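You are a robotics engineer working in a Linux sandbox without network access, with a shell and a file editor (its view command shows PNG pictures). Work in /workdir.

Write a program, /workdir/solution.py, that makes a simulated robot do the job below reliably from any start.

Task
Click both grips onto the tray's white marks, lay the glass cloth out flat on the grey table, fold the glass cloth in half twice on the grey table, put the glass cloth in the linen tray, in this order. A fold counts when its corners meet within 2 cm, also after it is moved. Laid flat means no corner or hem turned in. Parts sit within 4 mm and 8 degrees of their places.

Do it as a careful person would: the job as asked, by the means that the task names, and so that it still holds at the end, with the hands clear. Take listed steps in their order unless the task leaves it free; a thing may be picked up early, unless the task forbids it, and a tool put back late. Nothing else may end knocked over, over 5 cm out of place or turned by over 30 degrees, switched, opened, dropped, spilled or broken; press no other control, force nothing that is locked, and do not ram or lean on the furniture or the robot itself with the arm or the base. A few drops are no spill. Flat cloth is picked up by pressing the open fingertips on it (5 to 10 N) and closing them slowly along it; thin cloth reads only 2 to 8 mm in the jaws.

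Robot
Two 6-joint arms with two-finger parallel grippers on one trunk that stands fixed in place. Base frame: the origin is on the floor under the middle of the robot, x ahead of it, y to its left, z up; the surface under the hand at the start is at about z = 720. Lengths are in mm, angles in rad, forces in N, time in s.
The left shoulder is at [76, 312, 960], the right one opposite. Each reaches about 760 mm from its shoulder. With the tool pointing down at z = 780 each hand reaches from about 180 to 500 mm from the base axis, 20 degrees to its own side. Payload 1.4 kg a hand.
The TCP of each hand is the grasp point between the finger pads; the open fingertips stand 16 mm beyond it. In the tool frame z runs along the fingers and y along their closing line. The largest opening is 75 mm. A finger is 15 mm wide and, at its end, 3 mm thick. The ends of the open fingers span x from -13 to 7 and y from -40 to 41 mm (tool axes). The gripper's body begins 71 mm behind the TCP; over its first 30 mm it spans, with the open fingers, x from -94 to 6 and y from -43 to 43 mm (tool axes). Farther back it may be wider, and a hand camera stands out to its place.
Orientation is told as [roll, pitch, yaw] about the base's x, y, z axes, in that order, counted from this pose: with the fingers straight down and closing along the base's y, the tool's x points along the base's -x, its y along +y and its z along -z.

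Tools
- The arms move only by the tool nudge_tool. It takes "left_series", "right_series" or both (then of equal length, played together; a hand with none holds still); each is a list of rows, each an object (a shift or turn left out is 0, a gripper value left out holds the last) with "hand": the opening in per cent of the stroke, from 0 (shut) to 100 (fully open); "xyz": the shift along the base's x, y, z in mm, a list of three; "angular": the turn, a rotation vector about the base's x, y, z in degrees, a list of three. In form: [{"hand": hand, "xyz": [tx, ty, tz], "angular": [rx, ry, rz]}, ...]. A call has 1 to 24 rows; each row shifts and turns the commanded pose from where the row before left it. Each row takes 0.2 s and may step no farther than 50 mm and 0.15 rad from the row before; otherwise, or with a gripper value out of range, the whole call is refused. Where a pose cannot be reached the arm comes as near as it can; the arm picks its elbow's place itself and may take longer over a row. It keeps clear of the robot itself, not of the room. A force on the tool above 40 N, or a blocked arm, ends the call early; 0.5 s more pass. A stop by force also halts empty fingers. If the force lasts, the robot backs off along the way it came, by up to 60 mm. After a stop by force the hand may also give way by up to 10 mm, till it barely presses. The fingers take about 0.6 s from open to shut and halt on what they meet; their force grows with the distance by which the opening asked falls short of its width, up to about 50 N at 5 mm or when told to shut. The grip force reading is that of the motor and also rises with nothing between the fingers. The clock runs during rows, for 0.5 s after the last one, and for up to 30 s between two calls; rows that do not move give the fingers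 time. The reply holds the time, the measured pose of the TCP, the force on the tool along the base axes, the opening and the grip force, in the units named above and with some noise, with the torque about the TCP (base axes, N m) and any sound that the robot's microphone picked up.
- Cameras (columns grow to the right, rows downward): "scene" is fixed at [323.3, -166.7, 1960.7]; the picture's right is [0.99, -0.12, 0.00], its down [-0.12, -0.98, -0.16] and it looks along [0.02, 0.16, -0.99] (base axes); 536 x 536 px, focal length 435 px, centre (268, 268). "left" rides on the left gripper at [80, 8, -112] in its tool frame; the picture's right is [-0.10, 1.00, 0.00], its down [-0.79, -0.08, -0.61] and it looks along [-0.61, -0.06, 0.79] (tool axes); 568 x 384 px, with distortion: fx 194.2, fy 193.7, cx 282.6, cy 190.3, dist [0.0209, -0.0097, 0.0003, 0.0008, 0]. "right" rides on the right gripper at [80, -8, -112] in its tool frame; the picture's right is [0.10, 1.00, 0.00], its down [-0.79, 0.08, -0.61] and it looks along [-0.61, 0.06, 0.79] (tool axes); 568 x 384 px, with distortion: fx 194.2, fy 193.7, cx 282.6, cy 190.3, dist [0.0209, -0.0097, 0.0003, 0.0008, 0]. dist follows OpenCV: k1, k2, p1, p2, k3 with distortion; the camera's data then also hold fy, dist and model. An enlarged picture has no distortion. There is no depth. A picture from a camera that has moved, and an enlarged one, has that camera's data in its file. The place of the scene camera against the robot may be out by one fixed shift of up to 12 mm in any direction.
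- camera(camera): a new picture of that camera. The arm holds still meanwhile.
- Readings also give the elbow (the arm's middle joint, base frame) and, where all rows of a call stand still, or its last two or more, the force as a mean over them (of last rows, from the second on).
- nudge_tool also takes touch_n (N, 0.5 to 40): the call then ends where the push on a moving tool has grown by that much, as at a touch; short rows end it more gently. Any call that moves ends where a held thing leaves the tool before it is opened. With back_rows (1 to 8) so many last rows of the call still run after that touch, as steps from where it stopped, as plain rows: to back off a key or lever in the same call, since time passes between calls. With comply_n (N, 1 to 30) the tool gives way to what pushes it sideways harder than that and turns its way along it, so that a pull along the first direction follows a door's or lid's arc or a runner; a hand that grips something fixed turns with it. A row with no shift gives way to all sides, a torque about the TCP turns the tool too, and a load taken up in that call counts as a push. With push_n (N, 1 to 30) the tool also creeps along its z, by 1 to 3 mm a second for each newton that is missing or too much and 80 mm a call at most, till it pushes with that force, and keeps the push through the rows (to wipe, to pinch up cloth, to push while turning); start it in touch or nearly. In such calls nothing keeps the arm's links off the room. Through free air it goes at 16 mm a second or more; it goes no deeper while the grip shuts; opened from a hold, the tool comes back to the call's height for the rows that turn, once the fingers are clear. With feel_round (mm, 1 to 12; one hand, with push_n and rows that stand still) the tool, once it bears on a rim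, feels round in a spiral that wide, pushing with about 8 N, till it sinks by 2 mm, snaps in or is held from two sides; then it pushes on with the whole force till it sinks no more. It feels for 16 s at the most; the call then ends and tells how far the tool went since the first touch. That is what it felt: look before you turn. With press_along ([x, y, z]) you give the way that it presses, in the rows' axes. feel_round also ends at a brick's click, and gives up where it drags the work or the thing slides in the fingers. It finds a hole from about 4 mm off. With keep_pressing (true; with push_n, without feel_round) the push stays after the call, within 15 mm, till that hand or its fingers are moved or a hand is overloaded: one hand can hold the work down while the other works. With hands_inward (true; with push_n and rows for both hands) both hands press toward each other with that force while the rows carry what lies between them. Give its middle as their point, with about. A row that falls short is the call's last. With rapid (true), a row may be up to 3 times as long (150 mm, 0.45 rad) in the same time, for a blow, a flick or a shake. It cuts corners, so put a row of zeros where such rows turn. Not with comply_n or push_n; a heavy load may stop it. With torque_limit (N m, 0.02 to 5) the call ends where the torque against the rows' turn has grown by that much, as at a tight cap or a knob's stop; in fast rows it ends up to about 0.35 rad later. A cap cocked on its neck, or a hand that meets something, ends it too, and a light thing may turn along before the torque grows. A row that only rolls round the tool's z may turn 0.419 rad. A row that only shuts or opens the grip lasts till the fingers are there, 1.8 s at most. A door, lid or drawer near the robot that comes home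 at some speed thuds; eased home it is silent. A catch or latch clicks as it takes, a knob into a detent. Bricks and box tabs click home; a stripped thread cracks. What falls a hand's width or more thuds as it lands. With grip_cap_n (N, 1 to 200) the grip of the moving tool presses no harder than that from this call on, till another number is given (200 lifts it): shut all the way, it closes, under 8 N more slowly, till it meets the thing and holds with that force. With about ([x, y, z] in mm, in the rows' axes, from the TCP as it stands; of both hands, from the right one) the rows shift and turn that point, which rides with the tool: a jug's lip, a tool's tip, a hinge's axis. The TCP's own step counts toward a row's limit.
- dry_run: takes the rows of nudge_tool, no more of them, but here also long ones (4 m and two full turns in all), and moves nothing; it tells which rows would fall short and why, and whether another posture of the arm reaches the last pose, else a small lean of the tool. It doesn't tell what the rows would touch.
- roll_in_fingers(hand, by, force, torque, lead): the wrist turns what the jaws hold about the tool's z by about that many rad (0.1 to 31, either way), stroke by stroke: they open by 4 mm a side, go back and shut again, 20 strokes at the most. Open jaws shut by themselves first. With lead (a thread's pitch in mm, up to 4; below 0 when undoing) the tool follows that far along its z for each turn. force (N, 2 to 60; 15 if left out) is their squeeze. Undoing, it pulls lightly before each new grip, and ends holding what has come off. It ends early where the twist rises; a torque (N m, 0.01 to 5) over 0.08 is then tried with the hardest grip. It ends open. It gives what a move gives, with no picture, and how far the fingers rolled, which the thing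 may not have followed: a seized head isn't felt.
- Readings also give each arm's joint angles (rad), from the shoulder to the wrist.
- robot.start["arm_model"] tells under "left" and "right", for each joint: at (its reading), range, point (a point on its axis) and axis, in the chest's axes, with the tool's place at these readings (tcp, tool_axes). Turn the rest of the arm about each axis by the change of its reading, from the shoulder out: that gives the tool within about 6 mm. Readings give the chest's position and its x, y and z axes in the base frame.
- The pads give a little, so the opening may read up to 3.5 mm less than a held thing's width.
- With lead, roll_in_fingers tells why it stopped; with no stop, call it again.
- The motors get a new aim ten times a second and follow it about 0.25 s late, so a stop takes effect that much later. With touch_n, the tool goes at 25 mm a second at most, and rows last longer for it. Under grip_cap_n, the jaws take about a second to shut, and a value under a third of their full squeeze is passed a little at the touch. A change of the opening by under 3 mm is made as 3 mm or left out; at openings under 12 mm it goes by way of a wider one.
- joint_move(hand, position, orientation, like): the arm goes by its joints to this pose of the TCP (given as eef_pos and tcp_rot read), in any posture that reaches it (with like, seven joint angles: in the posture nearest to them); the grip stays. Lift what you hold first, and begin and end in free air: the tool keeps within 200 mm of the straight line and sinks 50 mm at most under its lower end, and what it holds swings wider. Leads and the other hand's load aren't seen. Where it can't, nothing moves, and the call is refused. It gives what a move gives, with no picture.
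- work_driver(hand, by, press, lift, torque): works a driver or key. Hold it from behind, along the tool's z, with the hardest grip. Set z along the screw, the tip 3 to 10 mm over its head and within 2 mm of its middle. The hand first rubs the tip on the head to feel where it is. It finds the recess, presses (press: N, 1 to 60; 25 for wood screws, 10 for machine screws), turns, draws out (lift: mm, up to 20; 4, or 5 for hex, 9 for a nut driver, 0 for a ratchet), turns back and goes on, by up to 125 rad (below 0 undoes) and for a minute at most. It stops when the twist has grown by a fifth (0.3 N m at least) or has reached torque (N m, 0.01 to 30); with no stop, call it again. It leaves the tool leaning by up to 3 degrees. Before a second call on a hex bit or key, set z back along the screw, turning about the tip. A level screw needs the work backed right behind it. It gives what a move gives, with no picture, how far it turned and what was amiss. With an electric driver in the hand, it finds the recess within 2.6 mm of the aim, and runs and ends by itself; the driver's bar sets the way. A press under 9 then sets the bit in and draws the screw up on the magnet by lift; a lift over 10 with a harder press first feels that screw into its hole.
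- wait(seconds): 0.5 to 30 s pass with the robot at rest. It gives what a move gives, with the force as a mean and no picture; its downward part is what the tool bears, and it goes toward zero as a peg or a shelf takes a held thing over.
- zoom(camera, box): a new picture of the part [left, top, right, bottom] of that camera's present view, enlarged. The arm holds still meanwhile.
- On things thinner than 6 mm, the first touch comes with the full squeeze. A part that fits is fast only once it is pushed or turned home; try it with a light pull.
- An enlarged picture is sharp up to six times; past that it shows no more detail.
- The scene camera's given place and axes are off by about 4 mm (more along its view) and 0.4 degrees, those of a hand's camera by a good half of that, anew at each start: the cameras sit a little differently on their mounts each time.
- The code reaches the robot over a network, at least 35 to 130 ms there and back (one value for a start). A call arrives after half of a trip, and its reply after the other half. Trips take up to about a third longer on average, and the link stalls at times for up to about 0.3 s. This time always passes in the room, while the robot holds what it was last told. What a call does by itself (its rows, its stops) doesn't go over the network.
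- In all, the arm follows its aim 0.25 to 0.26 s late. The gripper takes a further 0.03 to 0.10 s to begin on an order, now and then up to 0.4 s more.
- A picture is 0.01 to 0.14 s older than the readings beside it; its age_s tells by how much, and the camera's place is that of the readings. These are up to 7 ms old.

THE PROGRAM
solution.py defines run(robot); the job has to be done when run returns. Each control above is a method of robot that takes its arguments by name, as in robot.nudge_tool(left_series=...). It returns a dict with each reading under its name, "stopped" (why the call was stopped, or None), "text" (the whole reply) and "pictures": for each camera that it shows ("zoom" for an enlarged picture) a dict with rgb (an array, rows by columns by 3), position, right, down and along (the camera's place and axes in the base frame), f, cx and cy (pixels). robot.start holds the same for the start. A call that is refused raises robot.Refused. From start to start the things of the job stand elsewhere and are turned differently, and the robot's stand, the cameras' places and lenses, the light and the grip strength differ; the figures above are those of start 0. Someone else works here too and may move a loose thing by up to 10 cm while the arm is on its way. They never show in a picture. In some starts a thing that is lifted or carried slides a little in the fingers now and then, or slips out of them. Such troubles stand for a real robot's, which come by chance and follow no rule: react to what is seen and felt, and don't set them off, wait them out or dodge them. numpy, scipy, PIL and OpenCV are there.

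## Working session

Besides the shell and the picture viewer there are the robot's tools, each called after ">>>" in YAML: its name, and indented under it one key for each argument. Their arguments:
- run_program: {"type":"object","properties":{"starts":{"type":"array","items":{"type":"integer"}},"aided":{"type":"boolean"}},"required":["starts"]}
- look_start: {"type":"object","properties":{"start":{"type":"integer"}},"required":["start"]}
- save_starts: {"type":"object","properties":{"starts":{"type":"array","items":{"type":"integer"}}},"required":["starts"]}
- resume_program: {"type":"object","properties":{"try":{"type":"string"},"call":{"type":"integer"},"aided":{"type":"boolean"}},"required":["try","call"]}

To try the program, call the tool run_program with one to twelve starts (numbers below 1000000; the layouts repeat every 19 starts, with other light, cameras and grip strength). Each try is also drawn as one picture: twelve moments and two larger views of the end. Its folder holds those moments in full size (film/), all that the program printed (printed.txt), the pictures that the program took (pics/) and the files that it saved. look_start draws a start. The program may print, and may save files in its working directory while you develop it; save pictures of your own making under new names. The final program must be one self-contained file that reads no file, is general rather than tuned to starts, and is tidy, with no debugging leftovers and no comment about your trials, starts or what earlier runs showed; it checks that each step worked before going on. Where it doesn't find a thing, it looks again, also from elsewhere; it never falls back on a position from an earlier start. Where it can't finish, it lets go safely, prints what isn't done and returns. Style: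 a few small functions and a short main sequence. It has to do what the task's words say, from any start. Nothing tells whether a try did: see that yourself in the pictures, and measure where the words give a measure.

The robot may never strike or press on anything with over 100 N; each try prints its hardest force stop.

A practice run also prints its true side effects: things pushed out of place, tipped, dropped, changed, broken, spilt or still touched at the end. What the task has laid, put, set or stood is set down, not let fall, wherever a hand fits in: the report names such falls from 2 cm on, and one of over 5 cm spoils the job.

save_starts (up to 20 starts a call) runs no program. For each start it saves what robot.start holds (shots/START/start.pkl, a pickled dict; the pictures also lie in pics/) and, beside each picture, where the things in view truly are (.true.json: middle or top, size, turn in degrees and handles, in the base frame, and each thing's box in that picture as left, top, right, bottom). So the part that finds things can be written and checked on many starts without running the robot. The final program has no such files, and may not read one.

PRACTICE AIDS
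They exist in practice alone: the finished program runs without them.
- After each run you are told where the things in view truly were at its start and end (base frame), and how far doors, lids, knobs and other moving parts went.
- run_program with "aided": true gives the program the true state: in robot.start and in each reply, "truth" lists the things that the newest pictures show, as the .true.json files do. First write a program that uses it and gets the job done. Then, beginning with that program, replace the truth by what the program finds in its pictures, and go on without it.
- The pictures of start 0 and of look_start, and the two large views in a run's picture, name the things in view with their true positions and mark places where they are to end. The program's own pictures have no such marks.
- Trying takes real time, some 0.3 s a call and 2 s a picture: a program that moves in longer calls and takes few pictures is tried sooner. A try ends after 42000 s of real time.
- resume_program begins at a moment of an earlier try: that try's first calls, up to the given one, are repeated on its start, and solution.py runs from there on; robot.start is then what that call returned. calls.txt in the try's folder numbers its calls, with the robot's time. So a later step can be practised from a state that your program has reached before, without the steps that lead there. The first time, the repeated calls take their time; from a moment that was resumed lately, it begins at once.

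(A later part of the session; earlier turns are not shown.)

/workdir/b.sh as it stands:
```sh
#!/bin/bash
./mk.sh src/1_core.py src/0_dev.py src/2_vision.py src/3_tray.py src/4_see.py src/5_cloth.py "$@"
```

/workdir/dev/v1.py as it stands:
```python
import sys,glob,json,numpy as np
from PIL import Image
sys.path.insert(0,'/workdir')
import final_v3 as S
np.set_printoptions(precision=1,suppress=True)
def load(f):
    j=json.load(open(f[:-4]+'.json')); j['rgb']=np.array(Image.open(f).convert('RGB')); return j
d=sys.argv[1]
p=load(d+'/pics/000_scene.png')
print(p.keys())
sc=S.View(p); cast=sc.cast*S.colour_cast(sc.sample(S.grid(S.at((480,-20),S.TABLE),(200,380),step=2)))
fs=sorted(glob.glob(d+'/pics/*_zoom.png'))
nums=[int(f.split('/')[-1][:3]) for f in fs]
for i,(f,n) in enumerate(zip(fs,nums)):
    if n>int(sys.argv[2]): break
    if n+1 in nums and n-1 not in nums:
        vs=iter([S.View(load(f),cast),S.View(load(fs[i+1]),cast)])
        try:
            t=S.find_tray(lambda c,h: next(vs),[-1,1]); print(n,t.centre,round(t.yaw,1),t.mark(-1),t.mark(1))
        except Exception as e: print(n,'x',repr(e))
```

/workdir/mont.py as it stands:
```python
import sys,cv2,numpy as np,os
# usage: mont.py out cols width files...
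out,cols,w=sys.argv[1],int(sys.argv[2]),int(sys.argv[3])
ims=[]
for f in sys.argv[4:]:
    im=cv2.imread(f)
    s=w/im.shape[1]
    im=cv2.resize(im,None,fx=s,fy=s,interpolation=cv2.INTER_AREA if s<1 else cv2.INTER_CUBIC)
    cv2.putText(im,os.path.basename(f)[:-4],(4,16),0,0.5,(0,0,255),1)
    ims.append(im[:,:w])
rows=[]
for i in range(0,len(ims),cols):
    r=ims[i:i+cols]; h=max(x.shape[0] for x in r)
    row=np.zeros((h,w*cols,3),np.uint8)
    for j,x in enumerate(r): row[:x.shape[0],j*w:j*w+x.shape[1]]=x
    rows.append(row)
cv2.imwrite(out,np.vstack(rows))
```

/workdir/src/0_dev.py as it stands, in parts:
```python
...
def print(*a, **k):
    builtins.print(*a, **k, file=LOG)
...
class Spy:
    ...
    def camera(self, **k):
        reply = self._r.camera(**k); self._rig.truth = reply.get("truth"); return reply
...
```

>>> run_program:
  starts: [548,549,550,551,552,553,554,555,556,557,558,559]

```text
start 548: the program ran to its end; ended at 544 s after 495 calls; force stops 0; side effects: none; picture: runs/210_start548/film.png
truly, at the start (base frame, mm): linen tray middle [400.0, 364.0, 740.0], turned -94.0 degrees; tray grip middle [352.0, 388.0, 736.0], turned -94.0 degrees; tray grip middle [448.0, 340.0, 736.0], turned -94.0 degrees; glass cloth middle [439.0, -168.0, 738.0], its own corners [[384.0, -54.0, 721.0], [526.0, -78.0, 721.0], [432.0, -200.0, 743.0], [275.0, -260.0, 722.0]], 30% lying open; grey table top [547.0, 39.0, 720.0], turned -90.0 degrees; linen tray top [400.0, 364.0, 725.0], turned -4.0 degrees
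truly, at the end (base frame, mm): linen tray middle [398.0, 368.0, 740.0], turned -94.0 degrees; tray grip middle [236.0, 380.0, 759.0], turned -94.0 degrees; tray grip middle [561.0, 357.0, 759.0], turned -94.0 degrees; glass cloth middle [412.0, 361.0, 728.0], its own corners [[534.0, 437.0, 728.0], [534.0, 429.0, 726.0], [530.0, 431.0, 739.0], [536.0, 433.0, 728.0]], 26% lying open; grey table top [547.0, 39.0, 720.0], turned -90.0 degrees; linen tray top [398.0, 368.0, 725.0], turned -4.0 degrees

start 549: the program ran to its end; ended at 508 s after 467 calls; force stops 0; side effects: none; picture: runs/210_start549/film.png
truly, at the start (base frame, mm): linen tray middle [397.0, 372.0, 740.0], turned -91.0 degrees; tray grip middle [348.0, 393.0, 736.0], turned -91.0 degrees; tray grip middle [447.0, 351.0, 736.0], turned -91.0 degrees; glass cloth middle [439.0, -168.0, 738.0], its own corners [[384.0, -54.0, 721.0], [526.0, -78.0, 721.0], [432.0, -200.0, 743.0], [275.0, -260.0, 722.0]], 30% lying open; grey table top [547.0, 39.0, 720.0], turned -90.0 degrees; linen tray top [397.0, 372.0, 725.0], turned -1.0 degrees
truly, at the end (base frame, mm): linen tray middle [403.0, 383.0, 740.0], turned -89.0 degrees; tray grip middle [240.0, 381.0, 759.0], turned -90.0 degrees; tray grip middle [566.0, 386.0, 759.0], turned -89.0 degrees; glass cloth middle [430.0, 385.0, 728.0], its own corners [[556.0, 458.0, 728.0], [555.0, 449.0, 726.0], [556.0, 448.0, 734.0], [558.0, 449.0, 728.0]], 26% lying open; grey table top [547.0, 39.0, 720.0], turned -90.0 degrees; linen tray top [403.0, 383.0, 725.0], turned 1.0 degrees

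start 550: the program ran to its end; ended at 490 s after 444 calls; force stops 0; side effects: none; picture: runs/210_start550/film.png
truly, at the start (base frame, mm): linen tray middle [442.0, 273.0, 740.0], turned -90.0 degrees; tray grip middle [392.0, 293.0, 736.0], turned -90.0 degrees; tray grip middle [492.0, 253.0, 736.0], turned -90.0 degrees; glass cloth middle [489.0, -268.0, 738.0], its own corners [[434.0, -154.0, 721.0], [576.0, -178.0, 721.0], [482.0, -300.0, 743.0], [325.0, -360.0, 722.0]], 30% lying open; grey table top [597.0, -61.0, 720.0], turned -90.0 degrees; linen tray top [442.0, 273.0, 725.0], turned 0.0 degrees
truly, at the end (base frame, mm): linen tray middle [447.0, 280.0, 740.0], turned -89.0 degrees; tray grip middle [284.0, 277.0, 759.0], turned -89.0 degrees; tray grip middle [610.0, 284.0, 759.0], turned -89.0 degrees; glass cloth middle [460.0, 278.0, 728.0], its own corners [[580.0, 361.0, 728.0], [576.0, 356.0, 726.0], [576.0, 359.0, 731.0], [579.0, 358.0, 729.0]], 27% lying open; grey table top [597.0, -61.0, 720.0], turned -90.0 degrees; linen tray top [447.0, 280.0, 725.0], turned 1.0 degrees

start 551: the program ran to its end; ended at 507 s after 444 calls; force stops 0; side effects: none; picture: runs/210_start551/film.png
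truly, at the start (base frame, mm): linen tray middle [442.0, 261.0, 740.0], turned -90.0 degrees; tray grip middle [393.0, 281.0, 736.0], turned -90.0 degrees; tray grip middle [492.0, 241.0, 736.0], turned -90.0 degrees; glass cloth middle [489.0, -268.0, 738.0], its own corners [[434.0, -154.0, 721.0], [576.0, -178.0, 721.0], [482.0, -300.0, 743.0], [325.0, -360.0, 722.0]], 30% lying open; grey table top [597.0, -61.0, 720.0], turned -90.0 degrees; linen tray top [442.0, 261.0, 725.0], turned 0.0 degrees
truly, at the end (base frame, mm): linen tray middle [444.0, 265.0, 740.0], turned -88.0 degrees; tray grip middle [281.0, 261.0, 759.0], turned -89.0 degrees; tray grip middle [607.0, 270.0, 759.0], turned -88.0 degrees; glass cloth middle [466.0, 265.0, 728.0], its own corners [[585.0, 349.0, 728.0], [583.0, 344.0, 726.0], [577.0, 346.0, 731.0], [582.0, 347.0, 729.0]], 26% lying open; grey table top [597.0, -61.0, 720.0], turned -90.0 degrees; linen tray top [444.0, 265.0, 725.0], turned 2.0 degrees

start 552: the program ran to its end; ended at 513 s after 459 calls; force stops 0; side effects: none; picture: runs/210_start552/film.png
truly, at the start (base frame, mm): linen tray middle [440.0, 248.0, 740.0], turned -91.0 degrees; tray grip middle [391.0, 270.0, 736.0], turned -91.0 degrees; tray grip middle [490.0, 227.0, 736.0], turned -91.0 degrees; glass cloth middle [489.0, -268.0, 738.0], its own corners [[434.0, -154.0, 721.0], [576.0, -178.0, 721.0], [482.0, -300.0, 743.0], [325.0, -360.0, 722.0]], 30% lying open; grey table top [597.0, -61.0, 720.0], turned -90.0 degrees; linen tray top [440.0, 248.0, 725.0], turned -1.0 degrees
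truly, at the end (base frame, mm): linen tray middle [442.0, 255.0, 740.0], turned -90.0 degrees; tray grip middle [279.0, 255.0, 759.0], turned -90.0 degrees; tray grip middle [605.0, 255.0, 759.0], turned -90.0 degrees; glass cloth middle [449.0, 252.0, 728.0], its own corners [[571.0, 329.0, 728.0], [567.0, 323.0, 726.0], [569.0, 329.0, 734.0], [573.0, 329.0, 729.0]], 26% lying open; grey table top [597.0, -61.0, 720.0], turned -90.0 degrees; linen tray top [442.0, 255.0, 725.0], turned 0.0 degrees

start 553: the program ran to its end; ended at 524 s after 444 calls; force stops 0; side effects: none; picture: runs/210_start553/film.png
truly, at the start (base frame, mm): linen tray middle [405.0, 291.0, 740.0], turned -80.0 degrees; tray grip middle [352.0, 303.0, 736.0], turned -80.0 degrees; tray grip middle [457.0, 280.0, 736.0], turned -80.0 degrees; glass cloth middle [439.0, -218.0, 738.0], its own corners [[384.0, -104.0, 721.0], [526.0, -128.0, 721.0], [432.0, -250.0, 743.0], [275.0, -310.0, 722.0]], 30% lying open; grey table top [547.0, -11.0, 720.0], turned -90.0 degrees; linen tray top [405.0, 291.0, 725.0], turned 10.0 degrees
truly, at the end (base frame, mm): linen tray middle [409.0, 300.0, 740.0], turned -79.0 degrees; tray grip middle [249.0, 269.0, 759.0], turned -79.0 degrees; tray grip middle [569.0, 332.0, 759.0], turned -79.0 degrees; glass cloth middle [418.0, 297.0, 728.0], its own corners [[516.0, 403.0, 728.0], [518.0, 396.0, 726.0], [514.0, 397.0, 731.0], [517.0, 400.0, 729.0]], 26% lying open; grey table top [547.0, -11.0, 720.0], turned -90.0 degrees; linen tray top [409.0, 300.0, 725.0], turned 11.0 degrees

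start 554: the program ran to its end; ended at 481 s after 446 calls; force stops 0; side effects: none; picture: runs/210_start554/film.png
truly, at the start (base frame, mm): linen tray middle [454.0, 299.0, 740.0], turned -93.0 degrees; tray grip middle [405.0, 321.0, 736.0], turned -93.0 degrees; tray grip middle [503.0, 276.0, 736.0], turned -93.0 degrees; glass cloth middle [489.0, -218.0, 738.0], its own corners [[434.0, -104.0, 721.0], [576.0, -128.0, 721.0], [482.0, -250.0, 743.0], [325.0, -310.0, 722.0]], 30% lying open; grey table top [597.0, -11.0, 720.0], turned -90.0 degrees; linen tray top [454.0, 299.0, 725.0], turned -3.0 degrees
truly, at the end (base frame, mm): linen tray middle [460.0, 309.0, 740.0], turned -92.0 degrees; tray grip middle [297.0, 315.0, 759.0], turned -92.0 degrees; tray grip middle [623.0, 303.0, 759.0], turned -92.0 degrees; glass cloth middle [463.0, 304.0, 728.0], its own corners [[584.0, 379.0, 728.0], [584.0, 372.0, 726.0], [585.0, 376.0, 735.0], [589.0, 373.0, 728.0]], 26% lying open; grey table top [597.0, -11.0, 720.0], turned -90.0 degrees; linen tray top [460.0, 309.0, 725.0], turned -2.0 degrees

start 555: the program ran to its end; ended at 345 s after 350 calls; force stops 2, the hardest at 48 N; side effects: none; picture: runs/210_start555/film.png
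truly, at the start (base frame, mm): linen tray middle [390.0, 259.0, 740.0], turned -89.0 degrees; tray grip middle [339.0, 278.0, 736.0], turned -89.0 degrees; tray grip middle [440.0, 240.0, 736.0], turned -89.0 degrees; glass cloth middle [439.0, -268.0, 738.0], its own corners [[384.0, -154.0, 721.0], [526.0, -178.0, 721.0], [432.0, -300.0, 743.0], [275.0, -360.0, 722.0]], 30% lying open; grey table top [547.0, -61.0, 720.0], turned -90.0 degrees; linen tray top [390.0, 259.0, 725.0], turned 1.0 degrees
truly, at the end (base frame, mm): linen tray middle [395.0, 268.0, 740.0], turned -88.0 degrees; tray grip middle [418.0, 266.0, 736.0], turned -89.0 degrees; tray grip middle [446.0, 249.0, 736.0], turned -88.0 degrees; glass cloth middle [439.0, -268.0, 738.0], its own corners [[384.0, -154.0, 721.0], [526.0, -178.0, 721.0], [432.0, -300.0, 743.0], [275.0, -360.0, 722.0]], 30% lying open; grey table top [547.0, -61.0, 720.0], turned -90.0 degrees; linen tray top [395.0, 268.0, 725.0], turned 2.0 degrees
Looking again: the grip did not snap on.
Looking again: no loose grip is in sight.
Looking again: no loose grip is in sight.
Looking again: no loose grip is in sight.
Looking again: no loose grip is in sight.
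Looking again: no loose grip is in sight.
Looking again: no loose grip is in sight.
Looking again: no loose grip is in sight.
Looking again: no loose grip is in sight.
Looking again: no loose grip is in sight.
Looking again: no loose grip is in sight.
Looking again: no loose grip is in sight.
Not done: clicking on both grips, and all work on the cloth (the grips would not go on).

start 556: the program ran to its end; ended at 452 s after 420 calls; force stops 0; side effects: none; picture: runs/210_start556/film.png
truly, at the start (base frame, mm): linen tray middle [447.0, 250.0, 740.0], turned -99.0 degrees; tray grip middle [401.0, 278.0, 736.0], turned -99.0 degrees; tray grip middle [493.0, 222.0, 736.0], turned -99.0 degrees; glass cloth middle [489.0, -268.0, 738.0], its own corners [[434.0, -154.0, 721.0], [576.0, -178.0, 721.0], [482.0, -300.0, 743.0], [325.0, -360.0, 722.0]], 30% lying open; grey table top [597.0, -61.0, 720.0], turned -90.0 degrees; linen tray top [447.0, 250.0, 725.0], turned -9.0 degrees
truly, at the end (base frame, mm): linen tray middle [448.0, 254.0, 740.0], turned -99.0 degrees; tray grip middle [287.0, 281.0, 759.0], turned -100.0 degrees; tray grip middle [609.0, 228.0, 759.0], turned -99.0 degrees; glass cloth middle [450.0, 248.0, 728.0], its own corners [[579.0, 314.0, 728.0], [575.0, 307.0, 726.0], [578.0, 305.0, 731.0], [582.0, 305.0, 729.0]], 27% lying open; grey table top [597.0, -61.0, 720.0], turned -90.0 degrees; linen tray top [448.0, 254.0, 725.0], turned -9.0 degrees

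start 557: the program ran to its end; ended at 535 s after 469 calls; force stops 0; side effects: none; picture: runs/210_start557/film.png
truly, at the start (base frame, mm): linen tray middle [392.0, 369.0, 740.0], turned -91.0 degrees; tray grip middle [343.0, 390.0, 736.0], turned -91.0 degrees; tray grip middle [442.0, 348.0, 736.0], turned -91.0 degrees; glass cloth middle [439.0, -168.0, 738.0], its own corners [[384.0, -54.0, 721.0], [526.0, -78.0, 721.0], [432.0, -200.0, 743.0], [275.0, -260.0, 722.0]], 30% lying open; grey table top [547.0, 39.0, 720.0], turned -90.0 degrees; linen tray top [392.0, 369.0, 725.0], turned -1.0 degrees
truly, at the end (base frame, mm): linen tray middle [398.0, 378.0, 740.0], turned -91.0 degrees; tray grip middle [235.0, 379.0, 759.0], turned -91.0 degrees; tray grip middle [561.0, 376.0, 759.0], turned -90.0 degrees; glass cloth middle [408.0, 370.0, 728.0], its own corners [[529.0, 452.0, 726.0], [529.0, 443.0, 726.0], [522.0, 449.0, 731.0], [527.0, 450.0, 728.0]], 26% lying open; grey table top [547.0, 39.0, 720.0], turned -90.0 degrees; linen tray top [398.0, 378.0, 725.0], turned -1.0 degrees

start 558: the program ran to its end; ended at 515 s after 477 calls; force stops 0; side effects: none; picture: runs/210_start558/film.png
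truly, at the start (base frame, mm): linen tray middle [392.0, 319.0, 740.0], turned -91.0 degrees; tray grip middle [343.0, 340.0, 736.0], turned -91.0 degrees; tray grip middle [442.0, 298.0, 736.0], turned -91.0 degrees; glass cloth middle [439.0, -218.0, 738.0], its own corners [[384.0, -104.0, 721.0], [526.0, -128.0, 721.0], [432.0, -250.0, 743.0], [275.0, -310.0, 722.0]], 30% lying open; grey table top [547.0, -11.0, 720.0], turned -90.0 degrees; linen tray top [392.0, 319.0, 725.0], turned -1.0 degrees
truly, at the end (base frame, mm): linen tray middle [392.0, 324.0, 740.0], turned -90.0 degrees; tray grip middle [229.0, 323.0, 759.0], turned -90.0 degrees; tray grip middle [555.0, 325.0, 759.0], turned -90.0 degrees; glass cloth middle [415.0, 316.0, 728.0], its own corners [[534.0, 402.0, 727.0], [531.0, 395.0, 726.0], [527.0, 395.0, 731.0], [532.0, 397.0, 729.0]], 26% lying open; grey table top [547.0, -11.0, 720.0], turned -90.0 degrees; linen tray top [392.0, 324.0, 725.0], turned 0.0 degrees

start 559: the program ran to its end; ended at 531 s after 436 calls; force stops 0; side effects: none; picture: runs/210_start559/film.png
truly, at the start (base frame, mm): linen tray middle [446.0, 254.0, 740.0], turned -87.0 degrees; tray grip middle [395.0, 271.0, 736.0], turned -87.0 degrees; tray grip middle [497.0, 237.0, 736.0], turned -87.0 degrees; glass cloth middle [489.0, -268.0, 738.0], its own corners [[434.0, -154.0, 721.0], [576.0, -178.0, 721.0], [482.0, -300.0, 743.0], [325.0, -360.0, 722.0]], 30% lying open; grey table top [597.0, -61.0, 720.0], turned -90.0 degrees; linen tray top [446.0, 254.0, 725.0], turned 3.0 degrees
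truly, at the end (base frame, mm): linen tray middle [451.0, 261.0, 740.0], turned -85.0 degrees; tray grip middle [288.0, 248.0, 759.0], turned -85.0 degrees; tray grip middle [613.0, 274.0, 759.0], turned -85.0 degrees; glass cloth middle [461.0, 256.0, 728.0], its own corners [[573.0, 347.0, 728.0], [572.0, 338.0, 726.0], [576.0, 339.0, 734.0], [577.0, 343.0, 728.0]], 26% lying open; grey table top [597.0, -61.0, 720.0], turned -90.0 degrees; linen tray top [451.0, 261.0, 725.0], turned 5.0 degrees
```

View /workdir/runs/210_start555/film.png

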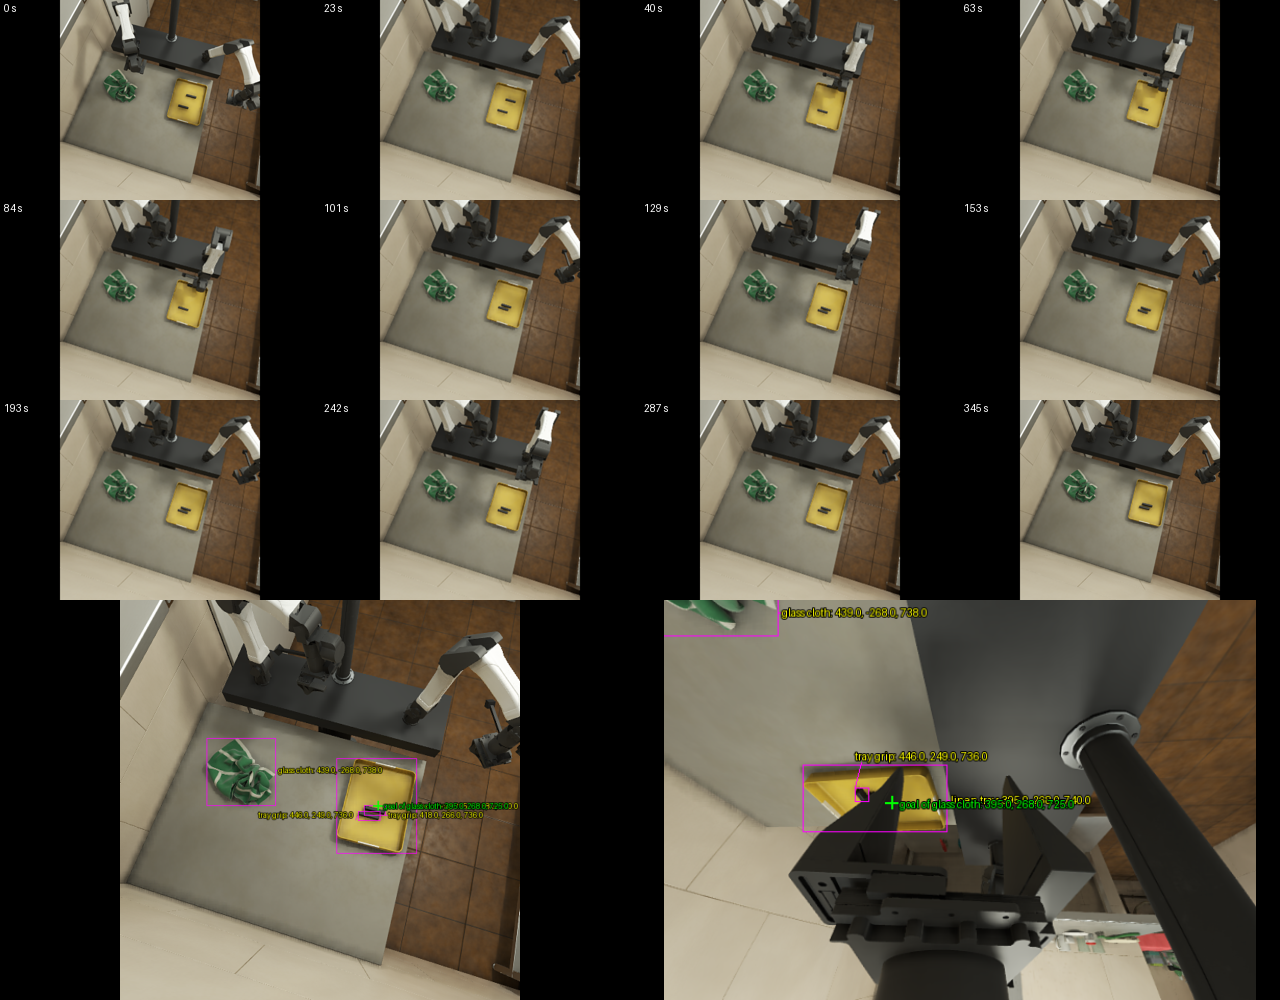

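```bash
cd /workdir && head -135 runs/210_start555/calls.txt | cut -c1-150 | awk '{printf "%s | ", $0} END{print ""}'; ls runs/210_start555/pics/*.png | head -30 | xargs -n1 basename | tr '\n' ' '; python3 dev/v1.py runs/210_start555 200
```

```text
1 0.8 s nudge_tool | 2 3.8 s nudge_tool | 3 3.8 s zoom | 4 3.9 s zoom | 5 4.3 s zoom | 6 4.4 s zoom | 7 5.8 s nudge_tool | 8 7.9 s nudge_tool | 9 8.0 s camera | 10 9.3 s nudge_tool | 11 10.5 s nudge_tool | 12 11.3 s nudge_tool | 13 12.4 s nudge_tool | 14 13.4 s nudge_tool | 15 14.2 s nudge_tool | 16 15.3 s nudge_tool | 17 16.1 s nudge_tool | 18 16.9 s nudge_tool | 19 17.6 s nudge_tool | 20 18.4 s nudge_tool | 21 19.4 s nudge_tool | 22 20.3 s nudge_tool | 23 22.6 s nudge_tool | 24 22.7 s zoom | 25 22.7 s zoom | 26 23.2 s zoom | 27 24.3 s nudge_tool | 28 26.5 s nudge_tool | 29 26.6 s camera | 30 28.0 s nudge_tool | 31 28.0 s camera | 32 29.1 s nudge_tool | 33 30.1 s nudge_tool | 34 30.8 s nudge_tool | 35 31.8 s nudge_tool | 36 32.8 s nudge_tool | 37 33.9 s nudge_tool | 38 35.3 s nudge_tool | 39 35.4 s camera | 40 36.6 s nudge_tool | 41 37.4 s nudge_tool | 42 38.1 s nudge_tool | 43 38.9 s nudge_tool | 44 39.8 s nudge_tool | 45 39.8 s camera | 46 40.7 s nudge_tool | 47 41.4 s nudge_tool | 48 42.2 s nudge_tool | 49 43.0 s nudge_tool | 50 43.7 s nudge_tool | 51 44.7 s nudge_tool | 52 45.9 s nudge_tool | 53 46.8 s nudge_tool | 54 48.0 s nudge_tool | 55 50.4 s nudge_tool | 56 51.6 s nudge_tool | 57 52.3 s nudge_tool | 58 53.1 s nudge_tool | 59 53.9 s nudge_tool | 60 54.6 s nudge_tool | 61 55.4 s nudge_tool | 62 56.4 s nudge_tool | 63 57.5 s nudge_tool | 64 58.5 s nudge_tool | 65 59.7 s nudge_tool | 66 60.6 s nudge_tool | 67 62.6 s nudge_tool | 68 63.4 s nudge_tool | 69 64.2 s nudge_tool | 70 65.1 s nudge_tool | 71 66.3 s nudge_tool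 | 72 67.3 s nudge_tool | 73 68.2 s nudge_tool | 74 69.2 s nudge_tool | 75 71.2 s nudge_tool | 76 71.9 s nudge_tool | 77 72.7 s nudge_tool | 78 73.5 s nudge_tool | 79 74.5 s nudge_tool | 80 75.7 s nudge_tool | 81 76.7 s nudge_tool | 82 77.6 s nudge_tool | 83 78.6 s nudge_tool | 84 80.6 s nudge_tool | 85 81.4 s nudge_tool | 86 82.2 s nudge_tool | 87 83.2 s nudge_tool | 88 84.3 s nudge_tool | 89 85.3 s nudge_tool | 90 86.3 s nudge_tool | 91 87.3 s nudge_tool | 92 89.2 s nudge_tool | 93 90.6 s nudge_tool | 94 94.2 s nudge_tool | 95 94.9 s nudge_tool | 96 95.9 s nudge_tool | 97 96.9 s nudge_tool | 98 99.8 s nudge_tool | 99 99.9 s zoom | 100 100.0 s zoom | 101 101.2 s nudge_tool | 102 103.3 s nudge_tool | 103 103.4 s camera | 104 104.2 s nudge_tool | 105 105.4 s nudge_tool | 106 106.4 s nudge_tool | 107 107.3 s nudge_tool | 108 108.3 s nudge_tool | 109 109.1 s nudge_tool | 110 110.2 s nudge_tool | 111 111.0 s nudge_tool | 112 111.8 s nudge_tool | 113 112.5 s nudge_tool | 114 113.3 s nudge_tool | 115 114.3 s nudge_tool | 116 115.2 s nudge_tool | 117 117.4 s nudge_tool | 118 117.5 s zoom | 119 117.5 s zoom | 120 117.9 s zoom | 121 118.9 s nudge_tool | 122 121.9 s nudge_tool | 123 121.9 s camera | 124 122.7 s nudge_tool | 125 125.7 s nudge_tool | 126 125.9 s zoom | 127 127.0 s nudge_tool | 128 129.2 s nudge_tool | 129 129.2 s camera | 130 130.0 s nudge_tool | 131 132.2 s nudge_tool | 132 132.4 s zoom | 133 133.3 s nudge_tool | 134 134.1 s nudge_tool | 135 134.9 s nudge_tool | 
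000_left.png 000_right.png 000_scene.png 003_zoom.png 004_zoom.png 005_zoom.png 006_zoom.png 010_left.png 028_zoom.png 029_zoom.png 030_zoom.png 033_left.png 036_left.png 045_left.png 052_left.png 116_zoom.png 117_zoom.png 121_left.png 138_zoom.png 139_zoom.png 140_zoom.png 144_right.png 147_zoom.png 151_left.png 154_zoom.png 160_zoom.png 161_zoom.png 162_zoom.png 165_right.png 169_zoom.png dict_keys(['position', 'right', 'down', 'along', 'f', 'cx', 'cy', 'age_s', 'rgb'])
3 [393.4 257.5] 0.7 [230.4 255.6 760. ] [556.3 259.4 760. ]
28 [430.  260.6] 0.0 [267.  260.5 760. ] [593.  260.7 760. ]
116 [408.1 261.9] -1.1 [245.2 265.  760. ] [571.1 258.9 760. ]
138 [431.8 264.4] -1.6 [268.8 268.8 760. ] [594.7 260.  760. ]
160 [431.8 264.4] -1.5 [268.8 268.8 760. ] [594.7 260.  760. ]
181 [431.8 264.4] -1.5 [268.9 268.8 760. ] [594.7 260.  760. ]
```

```bash
cd /workdir && grep -n "def held_middle" -A100 src/3_tray.py; python3 mont.py m.png 2 568 runs/210_start555/pics/{033,036,045,052}_left.png; cat > dev/v5.py <<'EOF'

def run(robot):
    np.set_printoptions(precision=1, suppress=True, linewidth=200)
    builtins.print(robot.start["text"])
    for cam in ("left", "scene"):
        r = robot.camera(camera=cam)
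        builtins.print([x for x in r.get("truth") if "tray" in x["name"]])
EOF
./b.sh dev/v5.py
```

```text
139:def held_middle(view, pose):
140-    """How far the middle of the held grip lies from the TCP, judged by its sides and its end under the camera."""
141-    line = bearing(-pose.rot[:, 0])
142-    top = grid(pose.pos - 27 * heading(line) + (GRIP_HEIGHT - GRASP - 1) * UP, (6, 16), line, 0.25)
143-    for least in (0.0, 0.07, 0.14, 0.2):  # ever stricter, till shadows are left out
144-        dark = biggest(view.sample(top, darkness) > least)
145-        if dark.mean() * 32 < GRIP_WIDTH + 1:
146-            break
147-    if abs(dark.mean() * 32 - GRIP_WIDTH) > 4:
148-        raise Trouble("the grip does not lie straight in the fingers")
149-    across = (top[dark].mean(0) - pose.pos) @ heading(line + 90)
150-    foot = grid(pose.pos - 40 * heading(line) + across * heading(line + 90) - GRASP * UP, (25, 16), line, 0.25)
151-    ends = np.where(biggest(view.sample(foot, darkness) > least), (foot - pose.pos) @ heading(line), 0.0).min(0)
152-    along = np.sort(ends)[12] + GRIP_LENGTH / 2
153-    print("      held", round(along, 1), round(across, 1), "width", round(dark.mean() * 32, 1), least)  # DEV
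154-    return along * heading(line) + across * heading(line + 90)
155-
156-
157-def mark_middle(view, tray, side, line):
158-    """The middle of a white mark, judged by its end under the camera."""
159-    colours = view.sample(grid(tray.mark(side) - GRIP_LENGTH / 2 * heading(line) - UP, (15, 0.5), line, 0.25)).mean(1)
160-    whiteness = colours[:, 2] / (colours[:, 1] + 1)
161-    bare, white = np.median(whiteness[:12]), np.median(whiteness[-12:])
162-    print("      mark", round(15 - 30 * np.mean(whiteness > (bare + white) / 2), 1), round(bare, 2), round(white, 2))  # DEV
163-    if white - bare < 0.15:
164-        raise Trouble("the white mark is not in sight")
165-    return tray.mark(side) + (15 - 30 * np.mean(whiteness > (bare + white) / 2)) * heading(line)
166-
167-
168-def line_up(rig, tray, side):
169-    """Bring the held grip over a mark; gives the pose in which it would sit home."""
170-    over = astride(rig, at(tray.mark(side), CARRY), tray.yaw + 90)
171-    rig.travel({"left": Pose(over.pos - 45 * side * heading(tray.yaw), over.rot)})
172-    view, along = rig.locate("left", tray.outline, yellowness), -over.rot[:, 0]
173-    seat = mark_middle(view, tray, side, bearing(along)) - held_middle(view, rig.pose("left")) + (GRASP - SLOT) * UP
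174-    rig.settle({"left": Pose(seat + (SLOT + 7) * UP, over.rot)}, within=2.5)
175-    before = rig.pose("left").pos
176-    rig.locate("left", tray._replace(bare=[other for other in tray.bare if other != side]).outline, yellowness)
177-    return Pose(seat + along * (along @ (rig.pose("left").pos - before)), over.rot)
178-
179-
180-def slot_on(rig, seat):
181-    """Lower the held grip over the rim; where it lands on the rim's top, try a little to each side."""
182-    for offset in (0, 1.4, -1.4, 2.8, -2.8):
183-        goal = Pose(seat.pos + offset * seat.rot[:, 1], seat.rot)
184-        rig.settle({"left": raised(goal, SLOT + 4)}, within=0.8)
185-        rig.glance("left"); true_grips(rig, "over")  # DEV
186-        for force in (2, 9):
187-            rig.press({"left": raised(goal, 5)}, force)
188-            print(f"      in {offset} {force}", rig.pose('left').pos - goal.pos)  # DEV
189-            if rig.pose("left").pos[2] < seat.pos[2] + 0.6 * SLOT:
190-                return goal
191-    raise Trouble("the grip would not go over the rim")
192-
193-
194-def press_home(rig, seat):
195-    """Slot the held grip on and press till it snaps, which it does only right on its mark."""
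196-    clicks = rig.clicks
197-    for offset in (-0.5, -3, 2, -5.5, 4.5):
198-        goal = slot_on(rig, Pose(seat.pos + offset * seat.rot[:, 0], seat.rot))
199-        for force in (9, 16, 22, 27):
200-            with suppress(Trouble):
201-                rig.press({"left": goal}, force)
202-            print(f"      press {offset} {force}", rig.pose('left').pos - goal.pos, rig.now["left_contact_force"][2])  # DEV
203-            if rig.clicks > clicks:
204-                return
205-        rig.move({"left": raised(goal, SLOT + 4)}, step=10)
206-    raise Trouble("the grip did not snap on")
207-
208-
209-def fit_grip(rig, tray, side):
210-    """Take a loose grip and click it on; one that will not go on is stood back in the tray."""
211-    pick_grip(rig, tray, *search(rig, loose_grip, tray, side))
212-    try:
213-        press_home(rig, line_up(rig, tray, side))
214-    except Trouble:
215-        if holds(rig, GRIP_WIDTH):
216-            rot = facing(bearing(-rig.pose("left").rot[:, 0]))
217-            rig.travel({"left": Pose(at(rig.pose("left").pos, CARRY + 15), rot)})
218-            rig.move({"left": [Pose(tray.point(0, 0, z), rot) for z in (CARRY + 15, FLOOR + GRASP)]}, step=15)
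219-        raise
220-
221-
222-def slide_tray(rig, tray, target):
223-    """Slide the tray by its left wall till it stands like another one, or as much of the way as the reach allows."""
224-    for share, along, lean in product((1.0, 0.6, 0.3), (-80, -50, -110, 0, 60), (10, 15, 20, 5, 25, 0, 30)):
225-        stop = Tray(tray.centre + share * (target.centre - tray.centre), tray.yaw + share * (target.yaw - tray.yaw), ())
226-        start, goal = (Pose(each.point(along, Tray.HALF[1] - WALL / 2, RIM + 4), facing(each.yaw, lean)) for each in (tray, stop))
227-        if all(rig.reaches("left", raised(pose, height)) for pose in (start, goal) for height in (0, 60)):
228-            break
229-    else:
230-        raise Trouble("the tray is out of reach")
231-    rig.jaws(["left"], 34)
232-    rig.travel({"left": raised(start, 60)})
233-    rig.locate("left", tray.outline, yellowness)
234-    grasp(rig, start, WALL, spare=8)  # the cloth may lie against the wall
235-    rig.move({"left": raised(start, 11)})  # else the wrist, as it gives, wedges the tray against the table
236-    show(rig, "   lifted", ["left"])  # DEV
237-    rig.settle({"left": raised(goal, 8)}, within=4, tries=2)
238-    show(rig, f"   slid {start.pos} -> {goal.pos}", ["left"])  # DEV
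239-    rig.move({"left": raised(goal, -3)})
built
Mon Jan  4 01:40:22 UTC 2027
```

>>> resume_program:
  try: "210_start555"
  call: 50
  aided: true

```text
start 555: the program ran to its end; ended at 44 s after 2 calls; force stops 0; side effects: linen grip0 is still touched; picture: runs/211_start555/film.png
truly, at the start (base frame, mm): linen tray middle [390.0, 259.0, 740.0], turned -89.0 degrees; tray grip middle [339.0, 278.0, 736.0], turned -89.0 degrees; tray grip middle [440.0, 240.0, 736.0], turned -89.0 degrees; glass cloth middle [439.0, -268.0, 738.0], its own corners [[384.0, -154.0, 721.0], [526.0, -178.0, 721.0], [432.0, -300.0, 743.0], [275.0, -360.0, 722.0]], 30% lying open; grey table top [547.0, -61.0, 720.0], turned -90.0 degrees; linen tray top [390.0, 259.0, 725.0], turned 1.0 degrees
truly, at the end (base frame, mm): linen tray middle [414.0, 261.0, 740.0], turned -91.0 degrees; tray grip middle [260.0, 264.0, 759.0], turned -91.0 degrees; tray grip middle [464.0, 241.0, 736.0], turned -91.0 degrees; glass cloth middle [439.0, -268.0, 738.0], its own corners [[384.0, -154.0, 721.0], [526.0, -178.0, 721.0], [432.0, -300.0, 743.0], [275.0, -360.0, 722.0]], 30% lying open; grey table top [547.0, -61.0, 720.0], turned -90.0 degrees; linen tray top [414.0, 261.0, 725.0], turned -1.0 degrees
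t: 43.7
left_eef_pos: [258.7, 266.4, 783.8]
left_tcp_rot: [-0.007, -0.028, 1.565]
left_contact_force: [1.6, 0.2, -0.5]
left_ft_torque: [-0.1, -0.12, 0.0]
left_grip_width: 12.7
left_grip_force: 57.2
left_joint angles: [-0.028, 0.079, 0.0, 2.632, 0.422, 1.599, 1.538]
left_elbow: [101.0, 300.9, 1223.1]
right_eef_pos: [131.0, -81.1, 1009.8]
right_tcp_rot: [0.0, -0.242, 1.307]
right_contact_force: [-0.3, -0.1, 0.2]
right_ft_torque: [0.01, 0.02, -0.02]
right_grip_width: 75.0
right_grip_force: 0.1
right_joint angles: [1.258, -0.209, 0.0, 1.88, 1.229, 1.559, -0.047]
right_elbow: [48.9, -333.2, 1217.9]
left joints allow a turn about the tool's z of: [3.491, -0.349]
chest position: [-0.1, -0.1, 959.9]
chest axes: [[1.0, 0.0, -0.0001], [0.0, 1.0, 0.0], [0.0001, 0.0, 1.0]]
[{'name': 'linen tray', 'centre': [414.0, 261.0, 740.0], 'size': [250.0, 330.0, 40.0], 'yaw': -91.0, 'tilt': 0, 'foot_top_z': [720.0, 760.0]}, {'name': 'tray grip', 'centre': [260.0, 264.0, 759.0], 'size': [80.0, 14.0, 22.0], 'yaw': -91.0, 'tilt': 6, 'foot_top_z': [744.0, 774.0]}, {'name': 'tray grip', 'centre': [464.0, 241.0, 736.0], 'size': [80.0, 14.0, 22.0], 'yaw': -91.0, 'tilt': 0, 'foot_top_z': [725.0, 747.0]}, {'name': 'linen tray', 'top': [414.0, 261.0, 725.0], 'size': [322.0, 242.0], 'yaw': -1.0}]
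[{'name': 'linen tray', 'centre': [414.0, 261.0, 740.0], 'size': [250.0, 330.0, 40.0], 'yaw': -91.0, 'tilt': 0, 'foot_top_z': [720.0, 760.0]}, {'name': 'tray grip', 'centre': [260.0, 264.0, 759.0], 'size': [80.0, 14.0, 22.0], 'yaw': -91.0, 'tilt': 6, 'foot_top_z': [744.0, 774.0]}, {'name': 'tray grip', 'centre': [464.0, 241.0, 736.0], 'size': [80.0, 14.0, 22.0], 'yaw': -91.0, 'tilt': 0, 'foot_top_z': [725.0, 747.0]}, {'name': 'linen tray', 'top': [414.0, 261.0, 725.0], 'size': [322.0, 242.0], 'yaw': -1.0}]
```

>>> resume_program:
  try: "210_start555"
  call: 54
  aided: true

```text
start 555: the program ran to its end; ended at 48 s after 2 calls; force stops 1, the hardest at 43 N; side effects: linen tray is still touched; linen grip0 is still touched; picture: runs/212_start555/film.png
truly, at the start (base frame, mm): linen tray middle [390.0, 259.0, 740.0], turned -89.0 degrees; tray grip middle [339.0, 278.0, 736.0], turned -89.0 degrees; tray grip middle [440.0, 240.0, 736.0], turned -89.0 degrees; glass cloth middle [439.0, -268.0, 738.0], its own corners [[384.0, -154.0, 721.0], [526.0, -178.0, 721.0], [432.0, -300.0, 743.0], [275.0, -360.0, 722.0]], 30% lying open; grey table top [547.0, -61.0, 720.0], turned -90.0 degrees; linen tray top [390.0, 259.0, 725.0], turned 1.0 degrees
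truly, at the end (base frame, mm): linen tray middle [414.0, 261.0, 740.0], turned -91.0 degrees; tray grip middle [260.0, 261.0, 751.0], turned -91.0 degrees; tray grip middle [464.0, 241.0, 736.0], turned -91.0 degrees; glass cloth middle [439.0, -268.0, 738.0], its own corners [[384.0, -154.0, 721.0], [526.0, -178.0, 721.0], [432.0, -300.0, 743.0], [275.0, -360.0, 722.0]], 30% lying open; grey table top [547.0, -61.0, 720.0], turned -90.0 degrees; linen tray top [414.0, 261.0, 725.0], turned -1.0 degrees
t: 48.0
left_eef_pos: [259.7, 262.9, 775.0]
left_tcp_rot: [0.005, -0.007, 1.565]
left_contact_force: [0.7, 0.6, 4.5]
left_ft_torque: [-0.11, 0.07, 0.01]
left_grip_width: 12.7
left_grip_force: 57.2
left_joint angles: [-0.028, 0.134, 0.0, 2.63, 0.382, 1.58, 1.539]
left_elbow: [116.0, 300.9, 1222.1]
right_eef_pos: [131.2, -81.2, 1009.8]
right_tcp_rot: [0.0, -0.242, 1.305]
right_contact_force: [-0.3, -0.4, 0.3]
right_ft_torque: [0.0, 0.04, 0.0]
right_grip_width: 75.0
right_grip_force: 0.1
right_joint angles: [1.257, -0.209, 0.0, 1.88, 1.229, 1.559, -0.047]
right_elbow: [48.9, -333.2, 1217.9]
left joints allow a turn about the tool's z of: [3.84, -0.349]
chest position: [-0.1, -0.1, 959.9]
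chest axes: [[1.0, 0.0, -0.0001], [0.0, 1.0, 0.0], [0.0001, 0.0, 1.0]]
stops so far: 1, the hardest at 43 N
stopped in row 2 (left hand): the force on the tool passed its limit at 43 N (the readings are from after the stop); the commanded pose is now the measured one
[{'name': 'linen tray', 'centre': [414.0, 261.0, 740.0], 'size': [250.0, 330.0, 40.0], 'yaw': -91.0, 'tilt': 0, 'foot_top_z': [720.0, 760.0]}, {'name': 'tray grip', 'centre': [260.0, 261.0, 751.0], 'size': [80.0, 14.0, 22.0], 'yaw': -91.0, 'tilt': 5, 'foot_top_z': [736.0, 765.0]}, {'name': 'tray grip', 'centre': [464.0, 241.0, 736.0], 'size': [80.0, 14.0, 22.0], 'yaw': -91.0, 'tilt': 0, 'foot_top_z': [725.0, 747.0]}, {'name': 'linen tray', 'top': [414.0, 261.0, 725.0], 'size': [322.0, 242.0], 'yaw': -1.0}]
[{'name': 'linen tray', 'centre': [414.0, 261.0, 740.0], 'size': [250.0, 330.0, 40.0], 'yaw': -91.0, 'tilt': 0, 'foot_top_z': [720.0, 760.0]}, {'name': 'tray grip', 'centre': [260.0, 261.0, 751.0], 'size': [80.0, 14.0, 22.0], 'yaw': -91.0, 'tilt': 5, 'foot_top_z': [736.0, 765.0]}, {'name': 'tray grip', 'centre': [464.0, 241.0, 736.0], 'size': [80.0, 14.0, 22.0], 'yaw': -91.0, 'tilt': 0, 'foot_top_z': [725.0, 747.0]}, {'name': 'linen tray', 'top': [414.0, 261.0, 725.0], 'size': [322.0, 242.0], 'yaw': -1.0}]
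```

View /workdir/m.png

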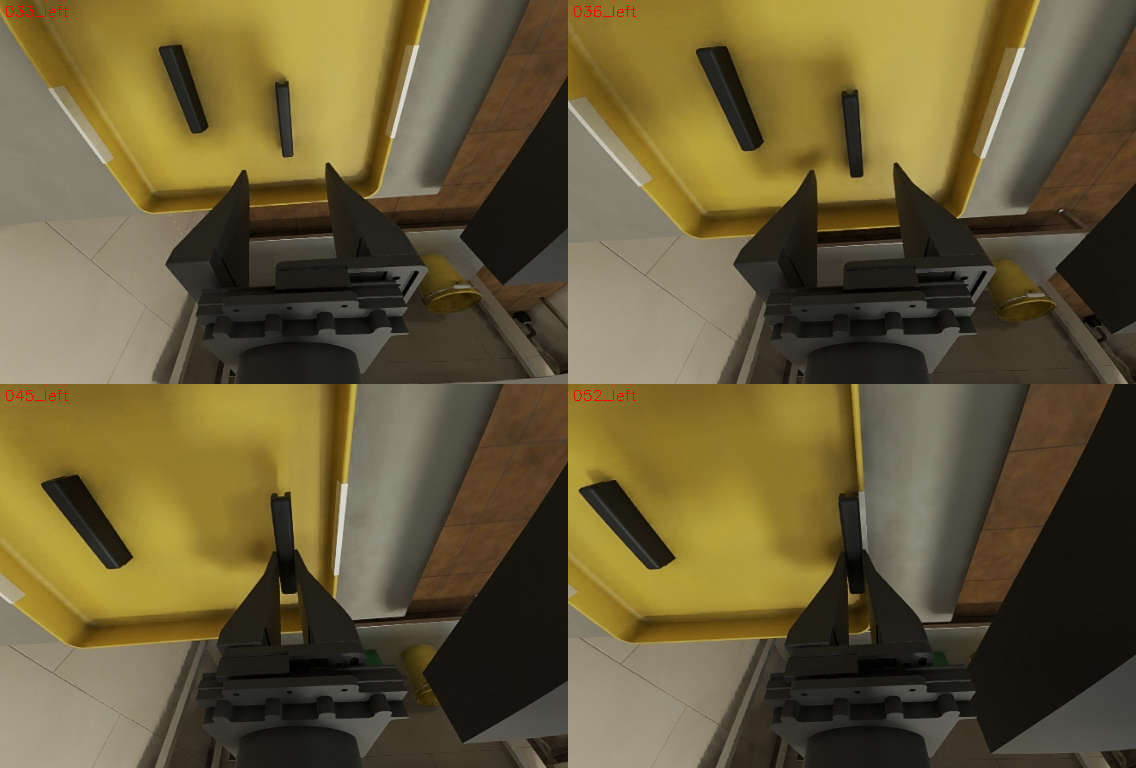

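```bash
cd /workdir && cat > dev/v5.py <<'EOF'

def run(robot):
    s = robot.start
    builtins.print(s["t"], s["left_eef_pos"], s["left_tcp_rot"], s["left_grip_width"], s["left_contact_force"], s["left_joint angles"])
    r = robot.camera(camera="left")
    builtins.print([(x["centre"], x["yaw"], x["tilt"], x["foot_top_z"]) for x in r.get("truth") if "tray" in x["name"] and "centre" in x])
EOF
./b.sh dev/v5.py
```

```text
built
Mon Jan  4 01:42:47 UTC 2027
```

>>> resume_program:
  try: "210_start555"
  call: 36
  aided: true

```text
start 555: the program ran to its end; ended at 33 s after 1 calls; force stops 0; side effects: linen grip0 is still touched; picture: runs/213_start555/film.png
truly, at the start (base frame, mm): linen tray middle [390.0, 259.0, 740.0], turned -89.0 degrees; tray grip middle [339.0, 278.0, 736.0], turned -89.0 degrees; tray grip middle [440.0, 240.0, 736.0], turned -89.0 degrees; glass cloth middle [439.0, -268.0, 738.0], its own corners [[384.0, -154.0, 721.0], [526.0, -178.0, 721.0], [432.0, -300.0, 743.0], [275.0, -360.0, 722.0]], 30% lying open; grey table top [547.0, -61.0, 720.0], turned -90.0 degrees; linen tray top [390.0, 259.0, 725.0], turned 1.0 degrees
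truly, at the end (base frame, mm): linen tray middle [426.0, 262.0, 740.0], turned -90.0 degrees; tray grip middle [375.0, 282.0, 736.0], turned -89.0 degrees; tray grip middle [476.0, 242.0, 736.0], turned -90.0 degrees; glass cloth middle [439.0, -268.0, 738.0], its own corners [[384.0, -154.0, 721.0], [526.0, -178.0, 721.0], [432.0, -300.0, 743.0], [275.0, -360.0, 722.0]], 30% lying open; grey table top [547.0, -61.0, 720.0], turned -90.0 degrees; linen tray top [426.0, 262.0, 725.0], turned 0.0 degrees
32.8 [374.9, 284.7, 746.7] [-0.017, -0.024, 1.588] 13.2 [-0.9, 0.1, 2.5] [-0.079, 0.538, 0.0, 2.178, 0.405, 1.593, 1.51]
[([426.0, 262.0, 740.0], -90.0, 0, [720.0, 760.0]), ([375.0, 282.0, 736.0], -89.0, 0, [725.0, 747.0]), ([476.0, 242.0, 736.0], -90.0, 0, [725.0, 747.0])]
```

>>> resume_program:
  try: "210_start555"
  call: 37
  aided: true

```text
start 555: the program ran to its end; ended at 34 s after 1 calls; force stops 0; side effects: linen grip0 is still touched; picture: runs/214_start555/film.png
truly, at the start (base frame, mm): linen tray middle [390.0, 259.0, 740.0], turned -89.0 degrees; tray grip middle [339.0, 278.0, 736.0], turned -89.0 degrees; tray grip middle [440.0, 240.0, 736.0], turned -89.0 degrees; glass cloth middle [439.0, -268.0, 738.0], its own corners [[384.0, -154.0, 721.0], [526.0, -178.0, 721.0], [432.0, -300.0, 743.0], [275.0, -360.0, 722.0]], 30% lying open; grey table top [547.0, -61.0, 720.0], turned -90.0 degrees; linen tray top [390.0, 259.0, 725.0], turned 1.0 degrees
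truly, at the end (base frame, mm): linen tray middle [426.0, 262.0, 740.0], turned -90.0 degrees; tray grip middle [373.0, 281.0, 777.0], turned -89.0 degrees; tray grip middle [476.0, 242.0, 736.0], turned -90.0 degrees; glass cloth middle [439.0, -268.0, 738.0], its own corners [[384.0, -154.0, 721.0], [526.0, -178.0, 721.0], [432.0, -300.0, 743.0], [275.0, -360.0, 722.0]], 30% lying open; grey table top [547.0, -61.0, 720.0], turned -90.0 degrees; linen tray top [426.0, 262.0, 725.0], turned 0.0 degrees
33.9 [373.4, 283.5, 788.1] [-0.009, -0.023, 1.588] 13.2 [5.2, 0.8, -2.1] [-0.075, 0.417, 0.0, 2.143, 0.571, 1.593, 1.513]
[([426.0, 262.0, 740.0], -90.0, 0, [720.0, 760.0]), ([373.0, 281.0, 777.0], -89.0, 1, [766.0, 788.0]), ([476.0, 242.0, 736.0], -90.0, 0, [725.0, 747.0])]
```

>>> resume_program:
  try: "210_start555"
  call: 38
  aided: true

```text
start 555: the program ran to its end; ended at 35 s after 1 calls; force stops 0; side effects: linen grip0 is still touched; picture: runs/215_start555/film.png
truly, at the start (base frame, mm): linen tray middle [390.0, 259.0, 740.0], turned -89.0 degrees; tray grip middle [339.0, 278.0, 736.0], turned -89.0 degrees; tray grip middle [440.0, 240.0, 736.0], turned -89.0 degrees; glass cloth middle [439.0, -268.0, 738.0], its own corners [[384.0, -154.0, 721.0], [526.0, -178.0, 721.0], [432.0, -300.0, 743.0], [275.0, -360.0, 722.0]], 30% lying open; grey table top [547.0, -61.0, 720.0], turned -90.0 degrees; linen tray top [390.0, 259.0, 725.0], turned 1.0 degrees
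truly, at the end (base frame, mm): linen tray middle [426.0, 262.0, 740.0], turned -90.0 degrees; tray grip middle [307.0, 263.0, 780.0], turned -90.0 degrees; tray grip middle [476.0, 242.0, 736.0], turned -90.0 degrees; glass cloth middle [439.0, -268.0, 738.0], its own corners [[384.0, -154.0, 721.0], [526.0, -178.0, 721.0], [432.0, -300.0, 743.0], [275.0, -360.0, 722.0]], 30% lying open; grey table top [547.0, -61.0, 720.0], turned -90.0 degrees; linen tray top [426.0, 262.0, 725.0], turned 0.0 degrees
35.3 [308.1, 265.6, 791.6] [-0.014, -0.019, 1.578] 13.2 [3.3, 0.7, -0.1] [-0.024, 0.204, 0.0, 2.433, 0.489, 1.59, 1.552]
[([426.0, 262.0, 740.0], -90.0, 0, [720.0, 760.0]), ([307.0, 263.0, 780.0], -90.0, 0, [769.0, 792.0]), ([476.0, 242.0, 736.0], -90.0, 0, [725.0, 747.0])]
```

>>> resume_program:
  try: "210_start555"
  call: 40
  aided: true

```text
start 555: the program ran to its end; ended at 37 s after 1 calls; force stops 0; side effects: linen grip0 is still touched; picture: runs/216_start555/film.png
truly, at the start (base frame, mm): linen tray middle [390.0, 259.0, 740.0], turned -89.0 degrees; tray grip middle [339.0, 278.0, 736.0], turned -89.0 degrees; tray grip middle [440.0, 240.0, 736.0], turned -89.0 degrees; glass cloth middle [439.0, -268.0, 738.0], its own corners [[384.0, -154.0, 721.0], [526.0, -178.0, 721.0], [432.0, -300.0, 743.0], [275.0, -360.0, 722.0]], 30% lying open; grey table top [547.0, -61.0, 720.0], turned -90.0 degrees; linen tray top [390.0, 259.0, 725.0], turned 1.0 degrees
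truly, at the end (base frame, mm): linen tray middle [426.0, 262.0, 740.0], turned -90.0 degrees; tray grip middle [263.0, 262.0, 777.0], turned -91.0 degrees; tray grip middle [476.0, 242.0, 736.0], turned -90.0 degrees; glass cloth middle [439.0, -268.0, 738.0], its own corners [[384.0, -154.0, 721.0], [526.0, -178.0, 721.0], [432.0, -300.0, 743.0], [275.0, -360.0, 722.0]], 30% lying open; grey table top [547.0, -61.0, 720.0], turned -90.0 degrees; linen tray top [426.0, 262.0, 725.0], turned 0.0 degrees
36.6 [264.0, 265.5, 788.4] [-0.017, -0.019, 1.572] 13.2 [3.0, -0.6, 0.0] [-0.03, 0.068, 0.0, 2.618, 0.436, 1.59, 1.543]
[([426.0, 262.0, 740.0], -90.0, 0, [720.0, 760.0]), ([263.0, 262.0, 777.0], -91.0, 0, [766.0, 788.0]), ([476.0, 242.0, 736.0], -90.0, 0, [725.0, 747.0])]
```

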